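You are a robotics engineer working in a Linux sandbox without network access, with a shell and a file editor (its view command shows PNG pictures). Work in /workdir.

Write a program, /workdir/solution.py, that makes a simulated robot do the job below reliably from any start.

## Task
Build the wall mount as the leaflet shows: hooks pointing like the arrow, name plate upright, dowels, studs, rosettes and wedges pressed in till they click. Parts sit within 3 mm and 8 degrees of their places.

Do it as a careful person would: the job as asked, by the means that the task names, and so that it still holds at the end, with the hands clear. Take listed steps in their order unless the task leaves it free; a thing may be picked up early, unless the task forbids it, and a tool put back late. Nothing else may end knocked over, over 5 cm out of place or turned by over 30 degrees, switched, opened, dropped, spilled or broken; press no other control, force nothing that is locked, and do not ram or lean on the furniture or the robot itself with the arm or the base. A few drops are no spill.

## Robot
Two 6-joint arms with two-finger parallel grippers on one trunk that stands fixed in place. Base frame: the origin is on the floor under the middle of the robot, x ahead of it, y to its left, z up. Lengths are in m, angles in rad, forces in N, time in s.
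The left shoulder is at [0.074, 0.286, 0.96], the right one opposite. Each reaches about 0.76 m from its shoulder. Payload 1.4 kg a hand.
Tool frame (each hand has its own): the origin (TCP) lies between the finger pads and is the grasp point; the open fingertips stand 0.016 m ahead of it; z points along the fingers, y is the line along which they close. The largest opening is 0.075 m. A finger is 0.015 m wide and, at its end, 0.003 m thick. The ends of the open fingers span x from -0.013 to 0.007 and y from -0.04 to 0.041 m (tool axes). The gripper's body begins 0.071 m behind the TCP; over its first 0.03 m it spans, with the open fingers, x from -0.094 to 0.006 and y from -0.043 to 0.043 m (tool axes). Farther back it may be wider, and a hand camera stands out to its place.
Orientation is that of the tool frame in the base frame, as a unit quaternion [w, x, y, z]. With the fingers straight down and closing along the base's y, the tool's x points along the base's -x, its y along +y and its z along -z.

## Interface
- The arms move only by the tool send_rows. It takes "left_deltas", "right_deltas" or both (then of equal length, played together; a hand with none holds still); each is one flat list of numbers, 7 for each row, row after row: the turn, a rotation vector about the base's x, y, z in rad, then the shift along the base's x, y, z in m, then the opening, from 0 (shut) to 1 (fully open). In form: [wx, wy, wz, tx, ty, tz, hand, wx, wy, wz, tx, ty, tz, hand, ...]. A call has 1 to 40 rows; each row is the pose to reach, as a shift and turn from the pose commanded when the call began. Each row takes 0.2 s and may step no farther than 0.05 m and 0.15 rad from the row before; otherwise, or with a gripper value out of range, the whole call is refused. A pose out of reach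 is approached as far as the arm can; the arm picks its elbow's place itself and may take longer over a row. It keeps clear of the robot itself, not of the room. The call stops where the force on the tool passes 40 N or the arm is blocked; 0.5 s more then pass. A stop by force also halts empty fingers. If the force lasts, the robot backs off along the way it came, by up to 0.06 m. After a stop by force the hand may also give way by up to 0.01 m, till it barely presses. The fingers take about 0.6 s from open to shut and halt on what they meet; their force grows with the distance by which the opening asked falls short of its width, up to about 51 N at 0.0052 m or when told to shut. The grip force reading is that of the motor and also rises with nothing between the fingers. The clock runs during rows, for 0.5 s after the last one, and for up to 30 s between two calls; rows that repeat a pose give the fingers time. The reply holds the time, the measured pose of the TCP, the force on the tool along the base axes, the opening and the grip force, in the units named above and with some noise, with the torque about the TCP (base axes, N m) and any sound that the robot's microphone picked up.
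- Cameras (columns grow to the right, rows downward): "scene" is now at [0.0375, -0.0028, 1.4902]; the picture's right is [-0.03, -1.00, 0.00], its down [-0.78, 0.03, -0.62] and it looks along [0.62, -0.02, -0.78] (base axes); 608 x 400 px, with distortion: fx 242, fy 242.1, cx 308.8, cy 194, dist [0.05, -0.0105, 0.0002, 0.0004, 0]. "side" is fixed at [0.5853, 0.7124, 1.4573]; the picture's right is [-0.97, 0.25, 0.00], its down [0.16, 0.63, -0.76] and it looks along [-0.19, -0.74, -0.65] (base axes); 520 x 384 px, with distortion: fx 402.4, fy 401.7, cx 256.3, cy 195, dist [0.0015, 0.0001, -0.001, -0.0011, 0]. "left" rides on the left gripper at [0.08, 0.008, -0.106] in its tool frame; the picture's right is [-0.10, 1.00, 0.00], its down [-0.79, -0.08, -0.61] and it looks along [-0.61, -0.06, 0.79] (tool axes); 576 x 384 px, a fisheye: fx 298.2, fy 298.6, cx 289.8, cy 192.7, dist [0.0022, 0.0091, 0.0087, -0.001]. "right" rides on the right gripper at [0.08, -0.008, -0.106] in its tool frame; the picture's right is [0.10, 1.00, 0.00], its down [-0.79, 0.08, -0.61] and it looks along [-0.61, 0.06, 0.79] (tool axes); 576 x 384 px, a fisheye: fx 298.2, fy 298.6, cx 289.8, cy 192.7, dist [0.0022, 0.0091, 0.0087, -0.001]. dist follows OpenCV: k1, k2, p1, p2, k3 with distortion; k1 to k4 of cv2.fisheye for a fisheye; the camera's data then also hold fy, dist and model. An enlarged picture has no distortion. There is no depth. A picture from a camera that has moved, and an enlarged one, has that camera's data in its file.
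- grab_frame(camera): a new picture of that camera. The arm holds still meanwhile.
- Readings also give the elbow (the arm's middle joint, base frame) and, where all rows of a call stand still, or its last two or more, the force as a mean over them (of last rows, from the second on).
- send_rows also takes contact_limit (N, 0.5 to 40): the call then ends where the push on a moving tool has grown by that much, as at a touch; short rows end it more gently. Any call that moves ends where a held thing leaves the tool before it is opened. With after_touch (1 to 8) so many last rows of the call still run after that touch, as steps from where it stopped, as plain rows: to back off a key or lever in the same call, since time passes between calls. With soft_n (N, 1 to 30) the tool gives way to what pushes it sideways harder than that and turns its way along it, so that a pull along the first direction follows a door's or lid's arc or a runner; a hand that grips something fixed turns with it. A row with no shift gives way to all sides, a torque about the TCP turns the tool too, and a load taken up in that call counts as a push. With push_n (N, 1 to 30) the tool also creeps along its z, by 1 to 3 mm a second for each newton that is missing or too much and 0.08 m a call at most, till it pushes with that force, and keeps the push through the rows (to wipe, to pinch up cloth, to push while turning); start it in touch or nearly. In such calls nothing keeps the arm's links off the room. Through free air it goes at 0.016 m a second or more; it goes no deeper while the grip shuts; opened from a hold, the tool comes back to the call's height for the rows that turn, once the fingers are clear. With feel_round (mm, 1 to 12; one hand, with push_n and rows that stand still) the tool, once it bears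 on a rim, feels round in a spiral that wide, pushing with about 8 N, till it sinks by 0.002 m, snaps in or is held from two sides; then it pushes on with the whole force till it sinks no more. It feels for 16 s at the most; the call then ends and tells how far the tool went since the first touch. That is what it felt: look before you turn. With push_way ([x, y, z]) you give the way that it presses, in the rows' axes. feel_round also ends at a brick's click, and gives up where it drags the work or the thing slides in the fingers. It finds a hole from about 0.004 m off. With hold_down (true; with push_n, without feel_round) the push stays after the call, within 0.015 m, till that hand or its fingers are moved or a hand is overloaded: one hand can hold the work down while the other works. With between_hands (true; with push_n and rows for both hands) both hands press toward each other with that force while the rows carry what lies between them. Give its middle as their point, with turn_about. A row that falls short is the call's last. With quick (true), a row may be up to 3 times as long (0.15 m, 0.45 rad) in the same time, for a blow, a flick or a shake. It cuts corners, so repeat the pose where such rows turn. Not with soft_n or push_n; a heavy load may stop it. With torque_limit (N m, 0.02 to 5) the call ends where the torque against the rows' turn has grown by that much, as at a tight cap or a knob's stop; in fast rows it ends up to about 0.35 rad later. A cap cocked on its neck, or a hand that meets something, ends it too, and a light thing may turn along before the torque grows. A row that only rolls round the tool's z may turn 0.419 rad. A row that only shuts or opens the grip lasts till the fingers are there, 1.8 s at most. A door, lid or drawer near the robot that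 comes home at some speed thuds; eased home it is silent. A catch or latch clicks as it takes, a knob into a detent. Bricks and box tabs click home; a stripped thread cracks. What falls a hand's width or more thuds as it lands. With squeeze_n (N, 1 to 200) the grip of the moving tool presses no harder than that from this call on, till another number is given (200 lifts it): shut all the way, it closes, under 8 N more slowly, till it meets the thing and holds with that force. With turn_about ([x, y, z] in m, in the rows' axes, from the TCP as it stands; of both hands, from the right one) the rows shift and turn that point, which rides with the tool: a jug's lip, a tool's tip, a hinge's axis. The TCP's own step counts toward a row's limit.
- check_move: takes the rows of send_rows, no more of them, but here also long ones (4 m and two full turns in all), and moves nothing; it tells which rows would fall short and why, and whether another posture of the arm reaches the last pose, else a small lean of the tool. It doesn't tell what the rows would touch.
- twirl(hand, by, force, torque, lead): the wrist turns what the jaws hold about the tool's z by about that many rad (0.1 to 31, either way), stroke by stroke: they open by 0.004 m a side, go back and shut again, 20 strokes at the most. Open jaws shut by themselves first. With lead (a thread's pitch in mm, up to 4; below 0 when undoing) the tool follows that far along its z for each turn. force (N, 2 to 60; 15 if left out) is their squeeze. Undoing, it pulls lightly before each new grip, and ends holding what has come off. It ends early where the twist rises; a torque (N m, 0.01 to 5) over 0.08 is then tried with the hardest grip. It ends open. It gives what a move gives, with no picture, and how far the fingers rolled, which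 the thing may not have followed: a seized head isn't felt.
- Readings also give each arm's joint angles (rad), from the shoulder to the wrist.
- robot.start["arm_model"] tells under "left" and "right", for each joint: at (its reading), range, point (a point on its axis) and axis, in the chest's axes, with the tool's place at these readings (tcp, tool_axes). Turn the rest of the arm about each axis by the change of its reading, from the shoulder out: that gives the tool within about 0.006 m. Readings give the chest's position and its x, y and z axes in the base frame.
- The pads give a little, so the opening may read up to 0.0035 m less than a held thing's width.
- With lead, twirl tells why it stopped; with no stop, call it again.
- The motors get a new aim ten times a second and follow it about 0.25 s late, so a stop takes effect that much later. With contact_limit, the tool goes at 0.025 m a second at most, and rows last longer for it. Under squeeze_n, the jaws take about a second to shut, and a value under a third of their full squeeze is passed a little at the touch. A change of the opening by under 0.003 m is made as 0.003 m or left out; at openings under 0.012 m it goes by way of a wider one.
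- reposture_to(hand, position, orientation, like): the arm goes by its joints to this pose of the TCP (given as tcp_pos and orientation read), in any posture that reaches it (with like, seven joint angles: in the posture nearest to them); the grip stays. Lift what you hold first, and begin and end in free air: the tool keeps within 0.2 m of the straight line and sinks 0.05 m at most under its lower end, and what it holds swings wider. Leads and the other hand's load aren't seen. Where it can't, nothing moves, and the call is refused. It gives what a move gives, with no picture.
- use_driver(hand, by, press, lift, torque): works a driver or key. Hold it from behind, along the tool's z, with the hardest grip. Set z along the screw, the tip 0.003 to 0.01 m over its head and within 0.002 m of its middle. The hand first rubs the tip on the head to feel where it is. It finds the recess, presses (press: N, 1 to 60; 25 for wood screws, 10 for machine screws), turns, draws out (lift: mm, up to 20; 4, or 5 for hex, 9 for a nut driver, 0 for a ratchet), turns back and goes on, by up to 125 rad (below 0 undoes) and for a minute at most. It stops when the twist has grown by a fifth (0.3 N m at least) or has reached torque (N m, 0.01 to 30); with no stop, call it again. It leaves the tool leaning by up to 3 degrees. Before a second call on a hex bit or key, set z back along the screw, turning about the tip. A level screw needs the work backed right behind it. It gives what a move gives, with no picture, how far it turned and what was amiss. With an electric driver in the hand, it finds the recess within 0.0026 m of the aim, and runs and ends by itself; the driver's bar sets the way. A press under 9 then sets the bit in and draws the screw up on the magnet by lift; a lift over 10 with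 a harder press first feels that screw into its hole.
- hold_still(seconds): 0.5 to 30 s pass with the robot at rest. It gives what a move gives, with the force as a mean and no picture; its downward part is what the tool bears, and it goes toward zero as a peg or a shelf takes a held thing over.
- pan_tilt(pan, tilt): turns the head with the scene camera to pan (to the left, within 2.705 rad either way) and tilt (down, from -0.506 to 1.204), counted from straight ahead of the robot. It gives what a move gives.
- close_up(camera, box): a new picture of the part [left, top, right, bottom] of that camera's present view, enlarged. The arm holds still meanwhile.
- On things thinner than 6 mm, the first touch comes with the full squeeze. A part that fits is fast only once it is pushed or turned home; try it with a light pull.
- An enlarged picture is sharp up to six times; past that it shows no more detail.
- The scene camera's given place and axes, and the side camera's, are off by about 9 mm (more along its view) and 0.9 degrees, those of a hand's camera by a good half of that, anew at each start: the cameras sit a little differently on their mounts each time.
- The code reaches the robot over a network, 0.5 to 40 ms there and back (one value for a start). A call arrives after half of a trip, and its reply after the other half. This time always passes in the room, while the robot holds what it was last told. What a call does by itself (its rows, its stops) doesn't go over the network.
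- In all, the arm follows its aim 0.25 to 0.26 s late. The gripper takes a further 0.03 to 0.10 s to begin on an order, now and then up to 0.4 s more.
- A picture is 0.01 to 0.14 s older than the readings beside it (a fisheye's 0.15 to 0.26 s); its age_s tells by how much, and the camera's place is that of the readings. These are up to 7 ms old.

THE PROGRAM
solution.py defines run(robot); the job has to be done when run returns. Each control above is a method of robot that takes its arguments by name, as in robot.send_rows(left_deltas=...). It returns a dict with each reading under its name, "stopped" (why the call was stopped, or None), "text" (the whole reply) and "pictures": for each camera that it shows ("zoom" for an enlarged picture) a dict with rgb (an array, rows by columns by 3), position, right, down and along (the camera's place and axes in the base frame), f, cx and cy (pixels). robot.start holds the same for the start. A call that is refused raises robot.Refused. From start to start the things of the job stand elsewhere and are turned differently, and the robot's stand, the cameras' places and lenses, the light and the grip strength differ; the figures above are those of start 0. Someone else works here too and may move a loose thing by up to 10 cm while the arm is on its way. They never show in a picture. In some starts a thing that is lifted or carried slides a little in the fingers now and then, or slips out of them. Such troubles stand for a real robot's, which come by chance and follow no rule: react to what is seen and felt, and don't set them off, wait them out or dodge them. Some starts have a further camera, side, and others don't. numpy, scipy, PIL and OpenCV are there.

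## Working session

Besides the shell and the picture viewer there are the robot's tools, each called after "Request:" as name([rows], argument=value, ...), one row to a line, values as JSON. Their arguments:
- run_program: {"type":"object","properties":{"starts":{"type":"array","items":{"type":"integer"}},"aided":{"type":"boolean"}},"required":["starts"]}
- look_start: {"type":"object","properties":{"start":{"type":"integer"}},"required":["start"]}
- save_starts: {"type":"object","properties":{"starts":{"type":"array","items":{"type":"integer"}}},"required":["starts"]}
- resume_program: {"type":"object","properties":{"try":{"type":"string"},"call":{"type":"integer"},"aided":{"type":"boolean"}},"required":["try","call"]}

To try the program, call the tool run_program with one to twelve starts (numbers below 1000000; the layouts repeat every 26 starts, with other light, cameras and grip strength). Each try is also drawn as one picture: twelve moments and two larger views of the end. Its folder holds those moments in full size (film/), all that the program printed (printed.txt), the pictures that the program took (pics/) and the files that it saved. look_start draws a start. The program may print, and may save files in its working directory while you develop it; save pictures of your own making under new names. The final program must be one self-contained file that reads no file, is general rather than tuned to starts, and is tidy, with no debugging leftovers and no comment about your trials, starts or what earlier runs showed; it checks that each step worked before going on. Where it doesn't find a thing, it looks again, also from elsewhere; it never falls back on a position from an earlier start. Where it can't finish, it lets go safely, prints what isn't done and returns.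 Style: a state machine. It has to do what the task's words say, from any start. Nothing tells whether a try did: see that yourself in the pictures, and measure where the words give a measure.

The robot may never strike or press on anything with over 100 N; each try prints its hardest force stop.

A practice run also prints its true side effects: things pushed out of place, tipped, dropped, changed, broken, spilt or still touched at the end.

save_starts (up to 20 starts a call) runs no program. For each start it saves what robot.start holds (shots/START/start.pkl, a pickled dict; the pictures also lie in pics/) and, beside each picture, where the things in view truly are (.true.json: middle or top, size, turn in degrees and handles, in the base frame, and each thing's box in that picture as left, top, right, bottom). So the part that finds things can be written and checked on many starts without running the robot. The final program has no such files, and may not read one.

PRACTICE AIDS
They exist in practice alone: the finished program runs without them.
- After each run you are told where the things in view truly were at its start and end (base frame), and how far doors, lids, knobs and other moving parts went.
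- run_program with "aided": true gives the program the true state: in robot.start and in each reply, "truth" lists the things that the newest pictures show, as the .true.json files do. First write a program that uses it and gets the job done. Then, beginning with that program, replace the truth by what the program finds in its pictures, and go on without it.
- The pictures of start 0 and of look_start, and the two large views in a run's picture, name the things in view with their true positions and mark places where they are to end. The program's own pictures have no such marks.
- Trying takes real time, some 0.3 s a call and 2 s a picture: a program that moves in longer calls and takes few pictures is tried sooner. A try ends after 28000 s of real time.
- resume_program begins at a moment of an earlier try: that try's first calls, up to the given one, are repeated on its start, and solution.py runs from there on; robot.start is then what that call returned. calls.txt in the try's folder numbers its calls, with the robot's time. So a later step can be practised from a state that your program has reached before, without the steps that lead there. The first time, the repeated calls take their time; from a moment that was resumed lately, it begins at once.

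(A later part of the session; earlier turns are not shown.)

```bash
cd /workdir && cat src/40_tray.py src/43_relief.py src/45_gripper.py src/46_grips.py
```

```text
# ---------------------------------------------------------------- the tray
# The work frame lies on the mat under the middle of the board, with x along the arrow.

TABLE = -11 * MM
BOARD = 19 * MM
MAT = (-0.2, 0.12, 0.42)
TABLE_TOP = (-0.24, 0.3, 0.61)
WALL = -0.635
ARROW = np.array([(52, -22.7), (84.6, 0), (52, 22.7)]) * MM
DOWEL_HOLES = [(x, y) for x in (0.079, -0.079) for y in (0.075, -0.075)]
STUD_HOLES = [(0, 0.031), (0, -0.031)]
ROSETTE_HOLES = [(0, 0.135), (0, -0.135)]
HOOK_FRAMES = [(x, y) for x in (0.015, -0.115) for y in (0.315, 0.38)]
DOWEL_RACK = [(-0.145 + 0.07 * k, -0.312) for k in range(4)]
WEDGE_RACK = [(-0.145 + 0.07 * k, -0.378) for k in range(4)]
STUD_HOLDERS = [(-0.158, 0.09), (-0.158, -0.09)]
ROSETTE_HOLDERS = [(-0.158, 0.155), (-0.158, -0.155)]


def make_tray(from_above):
    """The tray with the edges that show well from above, or with those that show from the side."""
    tray, edges = Shape(4 * MM), {"top_only": from_above, "bright": int(from_above)}

    def block(x, y, length, width, height, T=np.eye(4)):
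        tray.add_prism(rectangle(x, y, length * MM, width * MM), 0, height * MM, T, **edges)

    tray.add_prism(rectangle((MAT[0] + MAT[1]) / 2, 0, MAT[1] - MAT[0], 2 * MAT[2]), TABLE, 0, top_only=True)
    corners = np.array([(-95, -150), (0, -190), (95, -150), (95, 150), (0, 190), (-95, 150)]) * MM
    tray.add_prism(corners, 0, BOARD, **edges)
    tray.add_rim(ARROW, BOARD)
    for a, b in zip(corners, np.roll(corners, -1, 0)):
        edge = flat_pose(*(a + b) / 2, 0, np.arctan2(*(b - a)[::-1]))
        block(0, -5.7 * MM, 79.2 if a[0] == b[0] else 35, 9.2, 7.6, edge)
    for places, diameter in ((DOWEL_HOLES + ROSETTE_HOLES, 12.65), (STUD_HOLES, 6.6)):
        for x, y in places:
            tray.add_hole(x, y, BOARD, diameter * MM)
    for places, side, height, diameter in ((ROSETTE_HOLDERS, 35.6, 13, 14.1), (STUD_HOLDERS, 23.6, 20, 8)):
        for x, y in places:
            block(x, y, side, side, height)
            tray.add_hole(x, y, height * MM, diameter * MM)
    for x, y in HOOK_FRAMES:
        tray.add_frame(rectangle(x, y, 41.6 * MM, 36.6 * MM), rectangle(x, y, 26.4 * MM, 21.5 * MM), 12 * MM)
    block(-0.04, DOWEL_RACK[0][1], 239.7, 29.7, 14)
    block(-0.04, WEDGE_RACK[0][1], 234.6, 35.3, 14)
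    for x, y in DOWEL_RACK:
        tray.add_hole(x, y, 14 * MM, 13.85 * MM)
    tray.mouths += [box_corners(x + np.array([-4.4, 4.4]) * MM, y + np.array([-9.8, 9.8]) * MM, [14 * MM])
                    for x, y in WEDGE_RACK]
    return tray


TRAY, TRAY_FROM_THE_SIDE = make_tray(True), make_tray(False)
LEAFLET = Shape(10 * MM)
LEAFLET.add_prism([(-0.008, 0), (0.2, 0), (0.142, 0.28)], -0.22, 0.22, pose(R=rotation(EX * np.pi / 2)))


def tray_likeness(view, others=()):
    """A function that tells for a camera pose how well wood and mat lie where the picture has them."""
    spots = np.stack(np.meshgrid(np.arange(MAT[0] + 0.005, MAT[1], 0.008),
                                 np.arange(0.005 - MAT[2], MAT[2], 0.008), [0.5 * MM]), -1).reshape(-1, 3)
    spots = spots[view.holds(view.project(spots), 15)]
    for shape, T in others:
        spots = spots[~shape.hides(apply(inverse(T), view.eye), apply(inverse(T), spots), 6 * MM)]
    wood = TRAY.hides(view.eye, spots, 0)
    weights = np.where(wood, 1 / max(wood.sum(), 1), -1 / max((~wood).sum(), 1))
    red, _, blue = np.moveaxis(view.blurred(1.5) ** (1 / 2.2), 2, 0)
    warmth = cv2.GaussianBlur(np.tanh(((red - blue) / (red + blue + 0.08) + 0.12) * 8), (0, 0), 2)
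    return lambda camera: sample(warmth, view.project(spots, camera)) @ weights


def find_leaflet(view):
    """The pose of the leaflet's stand behind the mat, by its white border against the table."""
    along, up = np.linspace(-0.19, 0.19, 20), np.linspace(0.02, 0.12, 6)
    border = np.vstack([np.c_[along * 0, along], np.c_[up, up * 0 + 0.205], np.c_[up, up * 0 - 0.205]])
    outward = np.repeat([(-1, 0), (0, 1), (0, -1)], (20, 6, 6), axis=0) * 7 * MM
    inside, outside = ((border + side * outward) @ [(0.47, 0, 0.88), (0, 1, 0)] for side in (-1, 1))
    light = np.log(view.blurred(0.7).sum(2) + 0.01)
    x, y, yaw = box_corners(np.arange(0.11, 0.32, 0.005), np.arange(-0.25, 0.25, 0.007), np.arange(-24, 25, 2) * DEG).T
    poses = pose(np.c_[x, y, x * 0 + TABLE], rotation(np.outer(yaw, EZ)))
    steps = (sample(light, view.project(apply(some, inside))) - sample(light, view.project(apply(some, outside)))
             for some in np.array_split(poses, 20))
    return poses[np.concatenate([np.tanh(step * 4).mean(1) for step in steps]).argmax()]
# ---------------------------------------------------------------- heights

class Relief:
    """How high things stand at each square millimetre of the work frame."""
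    CORNER = np.array([-0.6, -0.8])

    def __init__(self, heights=None):
        self.heights = np.full((1000, 1600), TABLE, np.float32) if heights is None else heights

    def cells(self, points):
        return np.clip((points[..., :2] - self.CORNER) / MM + 0.5, 0, np.array(self.heights.shape) - 1).astype(np.int32)

    def at(self, points):
        row, column = ((points[..., k] * 1000 + (0.5 - float(self.CORNER[k]) * 1000)).astype(np.int32) for k in (0, 1))
        return self.heights.take(row * self.heights.shape[1] + column, mode="clip")

    def fill(self, corners, height, heights=None):
        hull = cv2.convexHull(np.ascontiguousarray(self.cells(corners)[:, ::-1]))
        cv2.fillConvexPoly(self.heights if heights is None else heights, hull, float(height))

    def plus(self, things):
        """A copy to which these (shape, pose) pairs are added."""
        heights = self.heights.copy()
        for shape, T in things:
            cells = self.cells(apply(T, shape.corners))
            whole = tuple(slice(low, high + 1) for low, high in zip(cells.min(0), cells.max(0)))
            before = heights[whole].copy()
            for solid in shape.solids:
                cells = self.cells(apply(T, solid.corners))
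                window = tuple(slice(low, high + 1) for low, high in zip(cells.min(0), cells.max(0)))
                spots = np.moveaxis(np.mgrid[window], 0, -1) * MM + self.CORNER - T[:2, 3]
                normals = solid.planes[:, :3] @ T[:3, :3].T
                slope = np.where(np.abs(normals[:, 2]) < 1e-6, 1e-6, normals[:, 2])
                cuts = T[2, 3] - (spots @ normals[:, :2].T + solid.planes[:, 3]) / slope
                top, bottom = cuts[..., slope > 0].min(-1), cuts[..., slope < 0].max(-1)
                heights[window] = np.maximum(heights[window], np.where(top >= bottom, top, TABLE))
            for mouth in shape.mouths if abs(T[2, 2]) > 0.95 else ():
                self.fill(apply(T, mouth), T[2, 3], heights)
            heights[whole] = np.maximum(heights[whole], before)
        return Relief(heights)

    def grown(self, millimetres):
        """A copy in which things are wider all round; narrower for a negative number."""
        disc = cv2.getStructuringElement(cv2.MORPH_ELLIPSE, (2 * abs(millimetres) + 1,) * 2)
        return Relief((cv2.dilate if millimetres > 0 else cv2.erode)(self.heights, disc))

    def clearance(self, points):
        """The least height of a cloud of points, or of each in a stack, over what stands below."""
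        return (points[..., 2] - self.at(points)).min(-1)

    def openness(self, eyes, points):
        """For each eye, the share that it sees of those points which lie above the relief."""
        points = points[points[:, 2] > self.at(points) + MM].astype(np.float32)
        rays = eyes[:, None].astype(np.float32) - points
        clear = np.ones(rays.shape[:2], bool)
        for share in np.geomspace(0.02, 0.9, 20).tolist():
            clear &= points[:, 2] + share * rays[..., 2] > self.at(points + share * rays)
        return clear.sum(1) / max(len(points), 1)


BARE_TRAY = Relief().plus([(TRAY, np.eye(4))])
# ---------------------------------------------------------------- the gripper, in the tool frame

# Cuts through a finger: z, its far edge's x, and its thickness. The edge on the camera's side is straight.
FINGER = np.array([(16, -5, 3), (-12.6, -31, 7.3), (-38, -56, 18), (-48, -73, 22), (-54, -95, 25),
                   (-72, -95, 28)]) * MM
FINGER_EDGE = 7 * MM
TIP = 16 * MM
CAMERA = np.array([0.08, 0, -0.106, 1])
WRIST = np.array([-0.044, 0, -0.1663, 1])


@functools.lru_cache(maxsize=None)
def gripper_shape(gap_mm):
    """The fingers and the body, as far as the hand's own camera sees them."""
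    shape = Shape(1)
    for side in (-1, 1):
        for cuts in zip(FINGER, FINGER[1:]):
            shape.solids.append(Solid([(x, side * (gap_mm * MM / 2 + y), z) for z, far, thick in cuts
                                       for x in (far, FINGER_EDGE) for y in (0, thick)]))
    shape.solids.append(Solid(box_corners((-0.094, 0.008), (-0.046, 0.046), (-0.101, -0.06))))
    return shape


def finger_outline(view, gap):
    """The fingers' contours against the room, for a view whose pose is given in the tool frame."""
    strokes = [((7, 3.2, 11), (7, 7.3, -12.6), 16, EY), ((7, 7.3, -12.6), (7, 18.8, -40), 20, EY),
               ((6, 0.8, 16), (6, 2.2, 16), 8, EZ)]
    if gap > 0.05:
        strokes.append(((-14.8, 0, 5), (-37.9, 0, -30), 12, -EY))
    points, outs = [], []
    for mirror, (a, b, count, away) in itertools.product(((1, 1, 1), (1, -1, 1)), strokes):
        a, b = ((np.array(end) * MM + EY * gap / 2) * mirror for end in (a, b))
        points.append(a + (np.arange(count)[:, None] + 0.5) / count * (b - a))
        out = unit(np.cross(b - a, points[-1] - view.eye))
        outs.append(out * np.sign(out @ (away * mirror))[:, None])
    points, outs = np.vstack(points), np.vstack(outs)
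    keep = view.holds(view.project(points))
    return Outline(points[keep], outs[keep], np.ones(keep.sum(), bool), -np.ones(keep.sum()))


def find_mount(views, gaps):
    """The camera's true pose in the tool frame, from the empty fingers in its pictures; and the fit's support."""
    told = views[0].pose
    line, light = finger_outline(views[0], gaps[0]), np.log(views[0].blurred(1.5).sum(2) + 0.01)

    def contrast(step):
        outside, inside = (sample(light, views[0].project(line.points + line.out * by, nudged(told, step)))
                           for by in (2 * MM, -2 * MM))
        return np.tanh(outside - inside).mean()

    prior = np.repeat([6 * MM, 0.3 * DEG], 3)
    x, _ = search(contrast, prior)
    for reach in (6, 3, 2):
        for view in views:
            view.pose = nudged(told, x)
        matches = [EdgeMatch(v, finger_outline(v, gap), reach * v.focal[0] / 400) for v, gap in zip(views, gaps)]
        x, _, weights = fit_edges(matches, lambda m, step: m.view.project(m.line.points, nudged(told, step)),
                                  prior, np.geomspace(1.0, 0.4, 6), x)
    return nudged(told, x), weights.mean()


@functools.lru_cache(maxsize=None)
def finger_points(gap_mm, shut_mm):
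    """Points on the fingers' lower parts at this gap, and on their tips when shut to the other one."""
    points = []
    for k, z in enumerate(np.r_[16:-12:-2.5, -12:-39:-3.25] * MM):
        far, thick = (np.interp(-z, -FINGER[:, 0], FINGER[:, column]) for column in (1, 2))
        across = np.linspace(far, FINGER_EDGE, 2 if k % 2 else int((FINGER_EDGE - far) / (6 * MM if k else 3 * MM)) + 2)
        inside = [0] + [(shut_mm - gap_mm) * MM / 2] * (k < 5) + [thick / 2] * (k > 8)
        points += [box_corners(across, [thick], [z]), box_corners(across if k == 0 else across[[0, -1]], inside, [z])]
    points = np.vstack(points) + EY * gap_mm * MM / 2
    return np.vstack([points, points * (1, -1, 1)]).astype(np.float32)


@functools.lru_cache(maxsize=None)
def body_points(gap_mm):
    """Points on the rest of the hand: the fingers' roots, the housing, the camera on its stalk, and the wrist."""
    half = gap_mm * MM / 2
    roots = [(x, side * (half + thick), z) for z, far, thick in FINGER[2:] for x in (far, FINGER_EDGE) for side in (-1, 1)]
    camera = [(x, y, z) for x, z in ((0.067, -0.112), (0.088, -0.096), (0.104, -0.117), (0.083, -0.133))
              for y in (-0.023, 0.023)]
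    pieces = ((np.vstack([roots, box_corners((-0.096, 0.009), (-0.047, 0.047), (-0.1, -0.06))]), 13),
              (box_corners((0.0, 0.08), (-0.012, 0.012), (-0.116, -0.096)), 14), (camera, 12),
              (drum(-0.044, 0, 0.034, (-0.2, -0.1)), 22))
    return np.vstack([Solid(corners).skin(spacing * MM) for corners, spacing in pieces]).astype(np.float32)


def hand_points(gap):
    return np.vstack([finger_points(round(gap / MM), round(gap / MM))[::3], body_points(round(gap / MM))])


def wrist_points(tools):
    """Points under the wrist's motor, which stands out forward however the hand is rolled."""
    along = tools[..., :3, 2]
    middle = tools[..., :3, :] @ WRIST + 0.06 * unit(EX - along[..., :1] * along)
    return middle[..., None, :] + np.vstack([drum(0, 0, 0.05, [-0.015]), drum(0, 0, 0.025, [-0.042])[::2]])


GRIPPER_CORNERS = Solid(np.vstack([finger_points(20, 20), body_points(20)])).corners
# ---------------------------------------------------------------- grips and places

PAD = np.array([(7, 16), (-5, 16), (-28, -9), (7, -9)], np.float32)
PAD_SPOTS = np.array([(3.5, 12.5), (-2.5, 12.5), (1, 11), (0.5, 7), (-2, 2)]) * MM


class Grips:
    """The ways to hold a kind of part: tool poses in the part's frame, their widths and their weakness, and
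    how far back along the fingers the hand is clear of the part.

    Each pinch is the axis along which the fingers close, the width there, the corners of the faces that the pads
    may bear on, and the points on which to put the pads. Lengths are in millimetres.
    """

    def __init__(self, kind, pinches):
        found = []
        for axis, width, (low, high), anchors in pinches:
            face = box_corners(*[np.arange(a, b + 0.1, 0.7) for a, b in zip(low, high)]) * MM
            face = face[::len(face) // 1500 + 1]
            for anchor, angle, (x, z) in itertools.product(anchors, np.arange(-180, 180, 5) * DEG, PAD_SPOTS):
                along = rotation(axis * angle) @ -(EX if axis[2] else EZ)
                T = pose(np.array(anchor) * MM, np.column_stack([np.cross(axis, along), axis, along])) @ pose((-x, 0, -z))
                hold = self.hold(apply(inverse(T), face)[:, ::2] / MM)
                skin = apply(inverse(T), kind.shape.skin)
                if hold > 2.5 and self.fits(skin, width * MM):
                    nearest = skin[np.abs(skin[:, 0]) < 0.012, 2].min()
                    weakness = 1.5 * max(1 - hold / 13, 0) ** 2 + 0.6 * abs(axis[2])
                    found.append((T, width * MM, weakness, TIP - nearest + 0.01))
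        self.poses, self.widths, self.weakness, self.retreats = map(np.array, zip(*found))

    @staticmethod
    def hold(face):
        """How far the face stretches over the pad, leaving out the pad's border."""
        normals = unit(np.roll(PAD, -1, 0) - PAD) @ [(0, 1), (-1, 0)]
        covered = face[(face @ normals.T - (PAD * normals).sum(1) > 1.5).all(1)]
        return np.linalg.norm(np.ptp(covered, axis=0)) if len(covered) else 0.0

    @staticmethod
    def fits(skin, width):
        """Whether the gripper can come in along its fingers without touching the part."""
        x, y, z = skin.T
        far, thick = (np.interp(-z, -FINGER[:, 0], FINGER[:, column]) for column in (1, 2))
        beside = (np.abs(y) > width / 2 + 0.3 * MM) & (np.abs(y) < width / 2 + thick + 0.01)
        beside &= (z < TIP + 2 * MM) & (x < FINGER_EDGE + 2 * MM) & (x > far - 3 * MM)
        return not (beside | ((z < -0.05) & (x < 0.02)) | ((z < -0.09) & (x < 0.11))).any()


def along_z(*heights):
    return [(0, 0, z) for z in heights]


def end_on(length, x, y):
    """The pinches that hold a part by its two ends."""
    return [(way * EZ, length, ((-x, -y, length / 2), (x, y, length / 2)), along_z(length / 2)) for way in (1, -1)]


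PINCHES = {
    DOWEL: [(EY, 12, ((0, 0, 1.5), (0, 0, 32.5)), along_z(17, 23, 29)), end_on(34, 3, 3)[0]],
    BATTEN: [(EY, 40, ((-45, 0, 0), (45, 0, 14)), [(x, 0, z) for x in (-15, 0, 15) for z in (7, 10)]),
             (EX, 49.2, ((0, -10, 0), (0, 10, 14)), [(0, y, z) for y in (-2.5, 0, 2.5) for z in (9, 12)])],
    PLATE: [(way * EX, 32, ((0, -30, 0), (0, 30, 9)), [(0, y, z) for y in (-8, 8) for z in (5, 7.5)])
            for way in (1, -1)],
    STUD: [(EY, 14, ((0, 0, 19), (0, 0, 27)), along_z(21, 23, 25)), *end_on(30, 2, 2)],
    ROSETTE: [(EY, 28, ((0, 0, 11), (0, 0, 20)), along_z(13.5, 15.5, 17.5)), *end_on(26, 2, 2)],
    HOOK: [pinch for way in (1, -1) for pinch in (
        (way * EY, 19, ((-12, 0, 0), (12, 0, 68)), along_z(35, 48, 59)),
        (way * EX, 24, ((0, -9.5, 0), (0, 9.5, 49)), along_z(24, 33)),
        (way * EX, 40, ((8, -9.5, 58), (8, 9.5, 62)), [(8, 0, 58)]))],
    WEDGE: [(EY, 18, ((-3.5, 0, 11), (3.5, 0, 36)), [(0, 0, 22), (0, 0, 31), (-1.5, 0, 33), (-3, 0, 33)]),
            (EX, 7, ((0, -9, 11), (0, 9, 36)), along_z(22, 30)), *end_on(36, 2, 8)]}


@functools.lru_cache(maxsize=None)
def grips_of(kind):
    return Grips(kind, PINCHES[kind])


def also_askew(grips):
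    """These grips, and the same with the fingers leaning to either side: the pads then hold a flat part by two edges."""
    turns = [nudged(np.eye(4), np.r_[0, 0, 0, EX * angle * DEG], EZ * 0.012) for angle in (0, -12, 12)]
    return SimpleNamespace(poses=np.vstack([grips.poses @ turn for turn in turns]), retreats=np.tile(grips.retreats, 3),
                           widths=np.add.outer((0, MM, MM), grips.widths).ravel(),
                           weakness=np.add.outer((0, 1.5, 1.5), grips.weakness).ravel())


def is_round(kind):
    return kind.rests[0].period == 0


def lies_level(part):
    """Whether a part stands on its foot or lies flat on a side."""
    return np.abs(part.pose[2, :3]).max() > 0.995 or is_round(part.kind) and abs(part.pose[2, 2]) < 0.1


def alike(kind, T):
    """The poses in which the part would fill the same space as at T, as far as they matter for a grip."""
    spins = [0] if kind in (PLATE, HOOK) else [0, np.pi]
    if is_round(kind) and abs(T[2, 2]) > 0.97:
        spins = np.arange(24) * np.pi / 12
    elif is_round(kind):
        T = T @ flat_pose(0, 0, 0, np.arctan2(T[2, 1], T[2, 0]))
    poses = [T @ flat_pose(0, 0, 0, spin) for spin in spins]
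    if kind in (DOWEL, BATTEN):
        poses += [U @ pose(2 * kind.shape.middle, rotation(EY * np.pi)) for U in poses]
    return np.array(poses)


def turned_over(kind, T):
    """The poses that may be mistaken for T from afar, since the part fills much the same box in them."""
    level = unit(T[:3, np.abs(T[2, :3]).argmin()] * (1, 1, 0))
    axes = [EZ, level, np.cross(EZ, level)] if kind in (STUD, ROSETTE, HOOK, WEDGE) else []
    return [nudged(T, np.r_[0, 0, 0, axis * np.pi], apply(T, kind.shape.middle)) for axis in axes]


class Place:
    """Where a part belongs: its pose there, how far it slides in from above, and whether it clicks.

    Its guides are the place of the part through which it goes, and then that of the part along which it slides.
    """

    def __init__(self, kind, x, y, z, travel, clicks=False, guides=()):
        self.kind, self.pose, self.travel, self.clicks, self.guides = kind, flat_pose(x, y, z), travel, clicks, guides

    def mouth(self, height):
        """The pose at that height over the one in which the part begins to enter; in a slot, that is farther back."""
        behind = {HOOK: 1.5 * MM, WEDGE: 0.7 * MM + max(height - 3 * MM, 0) / 2}.get(self.kind, 0)
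        return shifted(self.pose, (-behind, 0, self.travel + height))

    @property
    def last_rim(self):
        """The part's height below which it has passed the mouths of all its holes."""
        return BOARD if self.kind is STUD else self.pose[2, 3] + self.travel

    def nearest(self, T):
        """Of the poses that fill the same space as T, the one that is turned most like this place."""
        poses = alike(self.kind, T)
        best = poses[apart(poses, self.pose)[1].argmin()]
        return best @ flat_pose(0, 0, 0, -yaw_of(best)) if is_round(self.kind) else best

    def holding(self, T):
        """The pose of a part that is seen in this place at T; a flat one has play, and the others only their height."""
        if self.kind in (BATTEN, PLATE):
            return self.nearest(T)
        return shifted(self.pose, EZ * max(self.nearest(T)[2, 3] - self.pose[2, 3], 0))

    def takes(self, T, slack):
        """Whether a part at T is in this place, though maybe not yet all the way down; slack scales what is allowed."""
        step = difference(self.nearest(T), self.pose)
        spots = np.c_[STUD_HOLES, (0, 0)] if self.kind is PLATE else np.zeros((1, 3))
        aside = np.linalg.norm((apply(self.nearest(T), spots) - apply(self.pose, spots))[:, :2], axis=1).max()
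        return (aside < (2 if self.kind is PLATE else 3) * MM * slack and -3 * MM < step[2] < max(self.travel - 2 * MM, 2 * MM * slack)
                and np.linalg.norm(step[3:]) < (7 if step[2] < 2 * MM else 14) * DEG * slack)


SLOTS = [(x, y) for x in (0.041, -0.041) for y in (0.075, -0.075)]
DOWEL_PLACES = [Place(DOWEL, x, y, 6 * MM, 13 * MM, True) for x, y in DOWEL_HOLES]
BATTEN_PLACES = {y: Place(BATTEN, 0, y, BOARD, 21 * MM) for y in (0.075, -0.075)}
PLATE_PLACE = Place(PLATE, 0, 0, BOARD, 0)
HOOK_PLACES = [Place(HOOK, x + 3.4 * MM, y, BOARD, 14 * MM, guides=[BATTEN_PLACES[y]]) for x, y in SLOTS]
# The leaflet's steps. Within a step, far places come before near ones, whose parts would be in the hand's way.
STAGES = [DOWEL_PLACES[:2], DOWEL_PLACES[2:], list(BATTEN_PLACES.values()), [PLATE_PLACE],
          [Place(STUD, x, y, 9 * MM, 19 * MM, True, [PLATE_PLACE]) for x, y in STUD_HOLES],
          [Place(ROSETTE, x, y, 8 * MM, 11 * MM, True) for x, y in ROSETTE_HOLES], HOOK_PLACES[:2], HOOK_PLACES[2:],
          [Place(WEDGE, x - 12.5 * MM, y, BOARD, 14 * MM, True, [BATTEN_PLACES[y], hook])
           for (x, y), hook in zip(SLOTS, HOOK_PLACES)]]
PLACES = [place for stage in STAGES for place in stage]
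```

```bash
cd /workdir && cat src/58_planning.py src/65_bench.py
```

```text
# ---------------------------------------------------------------- planning

# From roomy to tight: the play of each open finger, the room at its side in mm, the room below it, and the cost.
ROOMS = ((7 * MM, 4, 2.5 * MM, 0.0), (4.5 * MM, 2, 1.5 * MM, 0.35), (2.5 * MM, 1, 0.7 * MM, 1.1),
         (2 * MM, 0, 0.0, 4.0))
# How unsure it is to put a part down in each of its rests for a new grip; None where that isn't done.
UNSURE = {DOWEL: (0.3, 0.5), BATTEN: (0.2, None, None), PLATE: (0.2, 0.6, None), STUD: (None, 0.8, 0.8),
          ROSETTE: (0.3, 0.3, 0.6, 0.6), HOOK: (0.2, 0.3, 0.3, 0.3, None, None), WEDGE: (0.9, 0.3, None, None)}

# A part is let go this far over the ground if the fingers reach below it.
DROP_HEIGHT = 6 * MM

Station = namedtuple("Station", "pose tool play place")
Transfer = namedtuple("Transfer", "arm part width retreat source target cost")


class Surroundings:
    """The things that a hand has to keep clear of, and the tool poses at which something has gone wrong."""

    def __init__(self, relief, failures=()):
        self.relief, self.failures = relief, failures
        self.grown = [relief.grown(side) for _, side, _, _ in ROOMS]

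    def room(self, tools, widths, retreats):
        """For each tool pose, the first of ROOMS that it has, also on its way back; len(ROOMS) if none."""
        def clear(chosen, k, points, shares):
            for share in shares:
                poses = (tools[chosen] @ pose(np.outer(retreats[chosen], -EZ * share))).astype(np.float32)
                chosen = chosen[self.grown[k].clearance(apply(poses, points)) > ROOMS[k][2]]
            return chosen

        found = np.full(len(tools), len(ROOMS))
        for width in np.unique(widths):
            chosen = np.flatnonzero((widths == width) & (self.grown[0].clearance(wrist_points(tools)) > 0))
            for k in reversed(range(len(ROOMS))):
                gap = round((width + 2 * ROOMS[k][0]) / MM)
                chosen = clear(chosen, k, finger_points(gap, round(width / MM)), (0, 0.5, 1))
                if k >= 2:
                    chosen = clear(chosen, 0 if k == 2 else k, body_points(gap + (6 if k == 2 else 0)), (0, 1))
                found[chosen] = k
        return found

    def drawbacks(self, tools, points):
        """What it costs at each tool pose that the camera doesn't see these points, that it is too low to see the
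        tray well, or that the pose has failed before."""
        eyes = tools[:, :3] @ CAMERA
        costs = 1 - self.relief.openness(eyes, points[::len(points) // 9 + 1]) + 25 * np.maximum(0.06 - eyes[:, 2], 0)
        for failure in self.failures:
            near = np.flatnonzero(np.linalg.norm(tools[:, :3, 3] - failure[:3, 3], axis=1) < 0.03)
            if len(near):
                far, turn = apart(tools[near], failure)
                costs[near] += 1.5 * np.exp(-(far / 0.015) ** 2 - (turn / 0.3) ** 2)
        return costs

    def free_spots(self, radius, count, highest):
        """Level spots up to that height with that much room around them, roomiest first, as (x, y, z)."""
        heights = self.relief.heights[::2, ::2]
        level = (cv2.dilate(heights, None) - cv2.erode(heights, None) < MM) & (heights < highest + MM)
        x, y = np.moveaxis(np.moveaxis(np.indices(heights.shape), 0, -1) * 2 * MM + Relief.CORNER, -1, 0)
        level &= (x > MAT[0]) & (x < MAT[1]) & (np.abs(y) < MAT[2] + 0.1)
        room = cv2.distanceTransform(level.astype(np.uint8), cv2.DIST_L2, 3) * 2 * MM
        merit = np.where(room > radius, np.minimum(room, radius + 0.02) - 0.04 * np.hypot(x + 0.1, y) + 1, 0)
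        spots = []
        while len(spots) < count and merit.max() > 0:
            best = np.unravel_index(merit.argmax(), merit.shape)
            spots.append((x[best], y[best], heights[best]))
            merit[np.hypot(x - x[best], y - y[best]) < 0.06] = 0
        return spots


def strain(arm, tools):
    """The cost of each tool pose for an arm: infinite out of reach, and rising toward the joints' limits."""
    margin = arm.margin(tools)
    return np.where(margin > 0.06, 0.5 * np.maximum(1 - margin / 0.4, 0) ** 2 + 5 * np.maximum(0.18 - margin, 0), np.inf)


class Stop:
    """A pose of a part, with what it costs each arm to hold it there in each grip."""

    def __init__(self, kind, grips, T, arms, toll=0.0, place=None, rise=0.02, floor=TABLE):
        poses = alike(kind, T)
        self.kind, self.pose, self.toll, self.place, self.grips = kind, T, toll, place, grips
        up = poses[:, 2, :3]
        level = (np.abs(up @ grips.poses[:, :3, 1].T) < 0.52) & (up @ grips.poses[:, :3, 2].T < -0.4)
        which, self.grip = np.nonzero(level)
        self.poses = poses[which]
        self.tools = self.poses @ grips.poses[self.grip]
        self.keep((self.tools[:, 2, :3] @ GRIPPER_CORNERS.T).min(1) + self.tools[:, 2, 3] > floor + 0.7 * MM)
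        self.costs = np.array([np.maximum(strain(arm, self.tools), strain(arm, shifted(self.tools, EZ * rise)))
                               for arm in arms]) + 0.3 * (1 - self.tools[:, 2, 2] ** 2) * (2 if place else 1)
        self.rooms = None
        self.tabulate()

    def keep(self, chosen):
        self.grip, self.poses, self.tools = self.grip[chosen], self.poses[chosen], self.tools[chosen]

    def tabulate(self):
        reached = np.isfinite(self.costs).any(0)
        self.keep(reached)
        self.costs = self.costs[:, reached]
        self.rooms = None if self.rooms is None else self.rooms[reached]
        self.table = np.full((len(self.costs), len(self.grips.poses)), np.inf, np.float32)
        for row, costs in zip(self.table, self.costs):
            np.minimum.at(row, self.grip, costs)

    def check(self, surroundings):
        """Adds what the things around cost; until then, the costs are hopeful."""
        self.rooms = surroundings.room(self.tools, self.grips.widths[self.grip], self.grips.retreats[self.grip])
        self.costs = self.costs + np.array([room[3] for room in ROOMS] + [np.inf])[self.rooms]
        self.tabulate()
        self.costs += 0.6 * surroundings.drawbacks(self.tools, apply(self.pose, self.kind.shape.skin))
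        self.tabulate()

    def station(self, arm_index, grip):
        best = np.where(self.grip == grip, self.costs[arm_index], np.inf).argmin()
        return Station(self.poses[best], self.tools[best], ROOMS[self.rooms[best]][0], self.place)


def stops_between(kind, grips, arms, surroundings, on_board=True, drop=0.0):
    """The poses in which a part may be let go, so far over the ground, to be taken anew; a pale one would hardly
    show on the board."""
    highest = BOARD if on_board and kind.colour != "pale" else 0
    stops = [Stop(kind, grips, T, arms, 0.4, floor=T[2, 3]) for T in kind.seats
             if surroundings.relief.clearance(apply(T, kind.shape.skin)) > -MM]
    for rest, toll in zip(kind.rests, UNSURE[kind]):
        if toll is not None:
            radius = np.linalg.norm(apply(rest.pose, kind.shape.corners)[:, :2], axis=1).max()
            for spot in surroundings.free_spots(min(radius, 0.045) + 8 * MM, 12, highest):
                for yaw in np.arange(0, max(rest.period, 0.1) - 0.01, np.pi / 6):
                    T = flat_pose(*spot, yaw) @ rest.pose
                    if surroundings.grown[0].clearance(apply(T, kind.shape.skin)) > -MM:
                        stops.append(Stop(kind, grips, shifted(T, EZ * drop), arms, toll, floor=spot[2]))
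    return stops


def stops_at(places, grips, arms):
    """The poses in which a part may be let go at these places; short of home, it has to be pressed afterwards."""
    return [Stop(place.kind, grips, shifted(place.pose, EZ * short), arms, 0.8 * (short > 0) + short * 90, place,
                 place.travel + 5 * MM - short)
            for place in places for short in np.arange(0, place.travel - 4 * MM if place.clicks else MM, 3 * MM)]


def cheapest_route(start, stops, goals, surroundings, most):
    """The cost and the legs (arm's index, grip, stop, next stop) of the best way to a goal in so many legs at most."""
    weakness, nodes = start.grips.weakness + 1, [start, *stops, *goals]
    tolls = np.array([node.toll for node in nodes], np.float32)
    tables = np.array([node.table for node in nodes]).reshape(len(nodes), -1)
    while True:
        left = np.where(np.arange(len(nodes)) > len(stops), tolls, np.inf)
        choices = []
        for _ in range(most):
            ahead = np.flatnonzero(np.isfinite(left))
            onward = tables[ahead] + left[ahead, None]
            totals = tables + (onward.min(0, initial=np.inf) + np.tile(weakness, 2)).astype(np.float32)
            choices.append((totals.argmin(1), ahead[onward.argmin(0)] if len(ahead) else None))
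            left = np.where(np.arange(len(nodes)) > len(stops), tolls, totals.min(1) + tolls)
        if not np.isfinite(left[0]):
            return np.inf, []
        legs, visited = [], [0]
        for holds, targets in reversed(choices):
            if visited[-1] <= len(stops):
                hold = holds[visited[-1]]
                legs.append((*divmod(hold, len(weakness)), nodes[visited[-1]], nodes[targets[hold]]))
                visited.append(targets[hold])
        unchecked = [k for k in set(visited) if nodes[k].rooms is None]
        if not unchecked:
            return left[0], legs
        for k in unchecked:
            nodes[k].check(surroundings)
            tables[k] = nodes[k].table.ravel()


def plan_transfer(part, places, arms, surroundings, most):
    """The first leg of the best way to bring a part to one of the places, or off the board if none are given."""
    kind, grips, sunk = part.kind, grips_of(part.kind), -surroundings.relief.grown(-1).clearance(part.skin)
    if kind in (BATTEN, PLATE) and not lies_level(part):
        grips = also_askew(grips)
    start = Stop(kind, grips, shifted(part.pose, EZ * sunk * (MM < sunk < 3.5 * MM)), arms)
    start.check(surroundings)
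    if not len(start.tools):
        return None
    stops = stops_between(kind, grips, arms, surroundings) if most > 1 and places else []
    goals = stops_at(places, grips, arms) if places else stops_between(kind, grips, arms, surroundings, on_board=False)
    cost, legs = cheapest_route(start, stops, goals, surroundings, most)
    if not legs and most > 1 and not lies_level(part):
        cost, legs = cheapest_route(start, [], stops_between(kind, grips, arms, surroundings, False, DROP_HEIGHT), surroundings, 1)
        cost += 9
    if not legs:
        return None
    log("route", kind.name, cost, [(int(a), (t.pose[:3, 3] / MM).round().tolist(), round(float(t.pose[2, 2]), 1)) for a, _, _, t in legs])  # dev
    arm, grip, source, target = legs[0]
    return Transfer(arms[arm], part, grips.widths[grip], grips.retreats[grip],
                    source.station(arm, grip), target.station(arm, grip), cost)


def plan_release(transfer, held, places, surroundings):
    """Where to let go of a part that lies in the tool frame at held: at one of the places, else on a free spot."""
    kind, arms = transfer.part.kind, [transfer.arm]
    grips = SimpleNamespace(poses=inverse(held)[None], widths=np.array([transfer.width]),
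                            retreats=np.array([transfer.retreat]))
    for drop in (None, 0.0, DROP_HEIGHT):
        stops = stops_at(places, grips, arms) if drop is None else stops_between(kind, grips, arms, surroundings, drop=drop)
        stops = [stop for stop in stops if len(stop.tools)]
        for stop in stops:
            stop.check(surroundings)
        best = min(stops, key=lambda stop: stop.toll + stop.table.min(), default=None)
        if best and len(best.tools):
            return best.station(0, 0)
    return None


def cheapest_pose(arms, tools, costs):
    """The arm and the tool pose with the least of these costs; None if all are infinite."""
    arm, best = np.unravel_index(costs.argmin(), costs.shape)
    return (arms[arm], tools[best]) if np.isfinite(costs[arm, best]) else None


def plan_look(part, arms, surroundings):
    """The arm and the tool pose from which its camera sees a part best; None if there is none."""
    yaws, tilts, backs = box_corners(np.arange(-150, 151, 15) * DEG, np.arange(-20, 61, 10) * DEG, (0.075, 0.11, 0.15)).T
    tools = np.array([tool_pose(part.middle, yaw, tilt) @ pose((-0.015, 0, -back))
                      for yaw, tilt, back in zip(yaws, tilts, backs)])
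    costs = np.array([strain(arm, tools) for arm in arms]) + tilts ** 2 + 6 * backs
    clear = np.minimum(*map(surroundings.grown[0].clearance, (apply(tools, hand_points(FULL_GAP)), wrist_points(tools))))
    return cheapest_pose(arms, tools, np.where(clear > 0.015, costs + 2 * surroundings.drawbacks(tools, part.skin), np.inf))


def plan_touch(spot, arms, surroundings, stroke=np.zeros(3), yaws=range(-150, 151, 15)):
    """The arm and the tool pose with which the shut fingers bear on a spot and can go on by the stroke; None if none can."""
    tools = []
    for yaw, tilt, lean in itertools.product(yaws, range(-30, 51, 5), range(-45, 46, 5)):
        T = tool_pose((0, 0, 0), yaw * DEG, tilt * DEG) @ pose(R=rotation(EX * lean * DEG))
        if T[2, 2] < -0.6:
            corners = apply(T, box_corners((FINGER[0, 1], FINGER_EDGE), (-3 * MM, 3 * MM), [TIP]))
            lowness = np.exp((corners[:, 2].min() - corners[:, 2]) / MM)
            tools.append(shifted(T, spot - np.average(corners, 0, lowness)))
    tools = np.array(tools)
    ways = [shifted(tools, by) for by in (0, stroke / 2, stroke, EZ * 0.02)]
    costs = np.array([np.max([strain(arm, way) for way in ways], axis=0) for arm in arms])
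    costs += 2 * (1 - tools[:, 2, 2] ** 2) + 0.1 * (tools[:, 0, 0] + 1) + 0.3 * surroundings.drawbacks(tools, spot[None])
    fingers, body = finger_points(0, 0), body_points(0)
    tolls = np.full(len(tools), np.inf)
    for grown, (_, _, below, toll) in reversed(list(zip(surroundings.grown, ROOMS))):
        clear = [np.minimum(grown.clearance(apply(way, fingers)), surroundings.grown[0].clearance(apply(way, body)))
                 for way in ways[:3 if stroke.any() else 1]]
        tolls[np.min(clear, axis=0) > below] = toll
    return cheapest_pose(arms, tools, costs + tolls)


def plan_drag(part, arms, surroundings):
    """The arm, the tool pose and the stroke with which a fingertip drags a part into the open; None if none can."""
    skin, relief = part.skin, surroundings.relief
    top = skin[(skin[:, 2] - np.linalg.norm((skin - part.middle)[:, :2], axis=1)).argmax()]
    crowding = Relief(cv2.GaussianBlur(np.maximum(relief.heights - np.float32(skin[:, 2].min()), 0), (0, 0), 25))
    least = min(relief.clearance(skin), 0) - 1.5 * MM
    strokes = [stroke for length in (0.02, 0.04) for stroke in drum(0, 0, length, [0])
               if relief.clearance(skin + np.linspace(stroke / 8, stroke, 8)[:, None]).min() > least
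               and part.middle[0] + stroke[0] > min(MAT[0], part.middle[0] - MM)]
    strokes.sort(key=lambda stroke: crowding.at(top + stroke) + 0.02 * np.linalg.norm((top + stroke)[:2] - (-0.12, 0)))
    for stroke in strokes[:4]:
        found = plan_touch(top, arms, surroundings, stroke)
        if found:
            return *found, stroke
    return None
# ---------------------------------------------------------------- the things on the table

class Bench:
    """What is known about the table and the parts on it."""
    FINDING_ORDER = (BATTEN, HOOK, PLATE, WEDGE, ROSETTE, STUD, DOWEL)

    def __init__(self, arms, leaflet, parts=None):
        self.leaflet = [(LEAFLET, leaflet)]
        self.ground = self.fixed_things(arms)
        self.parts, self.failures, self.doubts = parts or [], [], []
        self.latest, self.calm, self.count_when_calm = None, None, 0

    def fixed_things(self, arms):
        """The relief of the tray, the leaflet, the wall and the robot's platform."""
        ground = BARE_TRAY.plus(self.leaflet)
        tops = [apply(arms[0].base, box_corners((-0.2, 0.172), (-0.44, 0.44), [0.876])), *(arm.platform for arm in arms)]
        for top in sorted(tops, key=lambda top: top[0, 2]):
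            ground.fill(top, top[0, 2])
        ground.fill(box_corners((-1, 1), (-1, WALL), [0]), 1)
        return ground

    def things(self, without=None):
        return shapes_of(part for part in self.parts if part is not without)

    def relief(self, without=None):
        return self.ground.plus(self.things(without))

    def surroundings(self, without=None):
        return Surroundings(self.relief(without), self.failures)

    def loose(self, kind=None):
        return [part for part in self.parts if part.place is None and kind in (None, part.kind)]

    def missing(self, kind):
        return kind.count - sum(part.kind is kind for part in self.parts)

    def doubted(self, kind):
        return sum(part.kind is kind for part in self.doubts)

    def open_places(self):
        """The empty places of the first step that has any."""
        taken = [part.place for part in self.parts]
        return next(filter(None, ([place for place in stage if place not in taken] for stage in STAGES)), [])

    def stands_in(self, part, place):
        """Whether a part is in a place. Once later parts pin it there, it is not to be taken out for being askew."""
        pinned = any(other.place and place in other.place.guides for other in self.parts)
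        return place.kind is part.kind and place.takes(part.pose, 3 if pinned else 1)

    def place_taken_by(self, part):
        """The empty place in which a loose part stands already, or None."""
        return next((place for place in self.open_places() if self.stands_in(part, place)), None)

    def take_stock(self, view, covers=(), hints=()):
        """Checks the loose parts against a view straight down, and looks for those that are missing.

        A view without covers is the head camera's, and is compared with the calm one. Without hints, what is
        missing is put down where it is likeliest, as a doubtful part.
        """
        finder = Finder(view, [part for part in self.parts if part.place], [*self.leaflet, *covers], self.doubts,
                        None if covers else self.calm, self.open_places())
        for part in sorted(self.loose(), key=lambda part: np.linalg.norm(part.middle - view.eye)):
            merit = finder.confirm(part)
            unchanged = not covers and part.seen_closely and finder.unchanged(part)
            if merit is None or merit > 0.3 or unchanged or covers and part.seen_closely:
                finder.accept(part)
            if merit is None or merit < 0.5: log("confirm", part.kind.name, part.middle / MM, merit, unchanged)  # dev
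        self.parts = finder.parts
        known = len(self.parts)
        for sure in (True,) if hints else (True, False):
            for kind in filter(self.missing, self.FINDING_ORDER):
                least = 0.45 if sure else min(0.1 + 0.05 * self.doubted(kind), 0.4)
                finder.find(kind, self.missing(kind), least, hints)
        for part in self.parts[known:]:
            part.doubtful = bool(part.merit < 0.5 or self.calm is not None and not covers or self.place_taken_by(part))
        if not covers:
            self.latest = finder.evidence.light
        for part in self.parts[known:]: log("found", part.kind.name, part.merit, (part.middle / MM).round(1), part.pose[:3, 2].round(2), yaw_of(part.pose) / DEG)  # dev
        if len(self.parts) != known or known < 19: snap("stock", view, self.things(), 1)  # dev

    def settle(self):
        """Takes the head camera's latest view as the calm one, unless parts have gone missing."""
        if len(self.parts) >= self.count_when_calm:
            self.calm, self.count_when_calm = self.latest, len(self.parts)

    def loosen_near(self, spot):
        """Takes note that the push fit nearest to this spot has been heard to come out."""
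        fits = [part for part in self.parts if part.place and part.place.clicks]
        for part in sorted(fits, key=lambda part: np.linalg.norm(part.middle - spot))[:1]:
            part.home, part.doubtful = False, True

    def guides_of(self, place):
        """The parts through and along which a part goes into this place."""
        return [part for guide in place.guides for part in self.parts if part.place is guide]

    def play_at(self, place):
        """The shift and turn by which a place goes along with its guide."""
        for guide in self.guides_of(place) if place else ():
            return difference(guide.pose @ inverse(guide.place.pose) @ place.pose, place.pose) * (1, 1, 0, 0, 0, 1)
        return np.zeros(6)

    def next_transfer(self, places, arms):
        """The best next move of a part toward these places; None if there is none. Strays on the board go first."""
        kind = places[0].kind
        strays = [part for part in self.loose() if TRAY.solids[1].covers(part.skin, 3 * MM)]
        for part in strays:
            transfer = plan_transfer(part, places if part.kind is kind else [], arms, self.surroundings(part), 4)
            if transfer:
                return transfer
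        best = None
        for most, enough in ((1, 2.3), (4, 3.9)):
            for part in self.loose(kind):
                transfer = plan_transfer(part, places, arms, self.surroundings(part), most)
                if transfer and (best is None or transfer.cost < best.cost):
                    best = transfer
                if best and best.cost < enough:
                    return best
            if best and best.cost < 3.9:
                break
        return best
```

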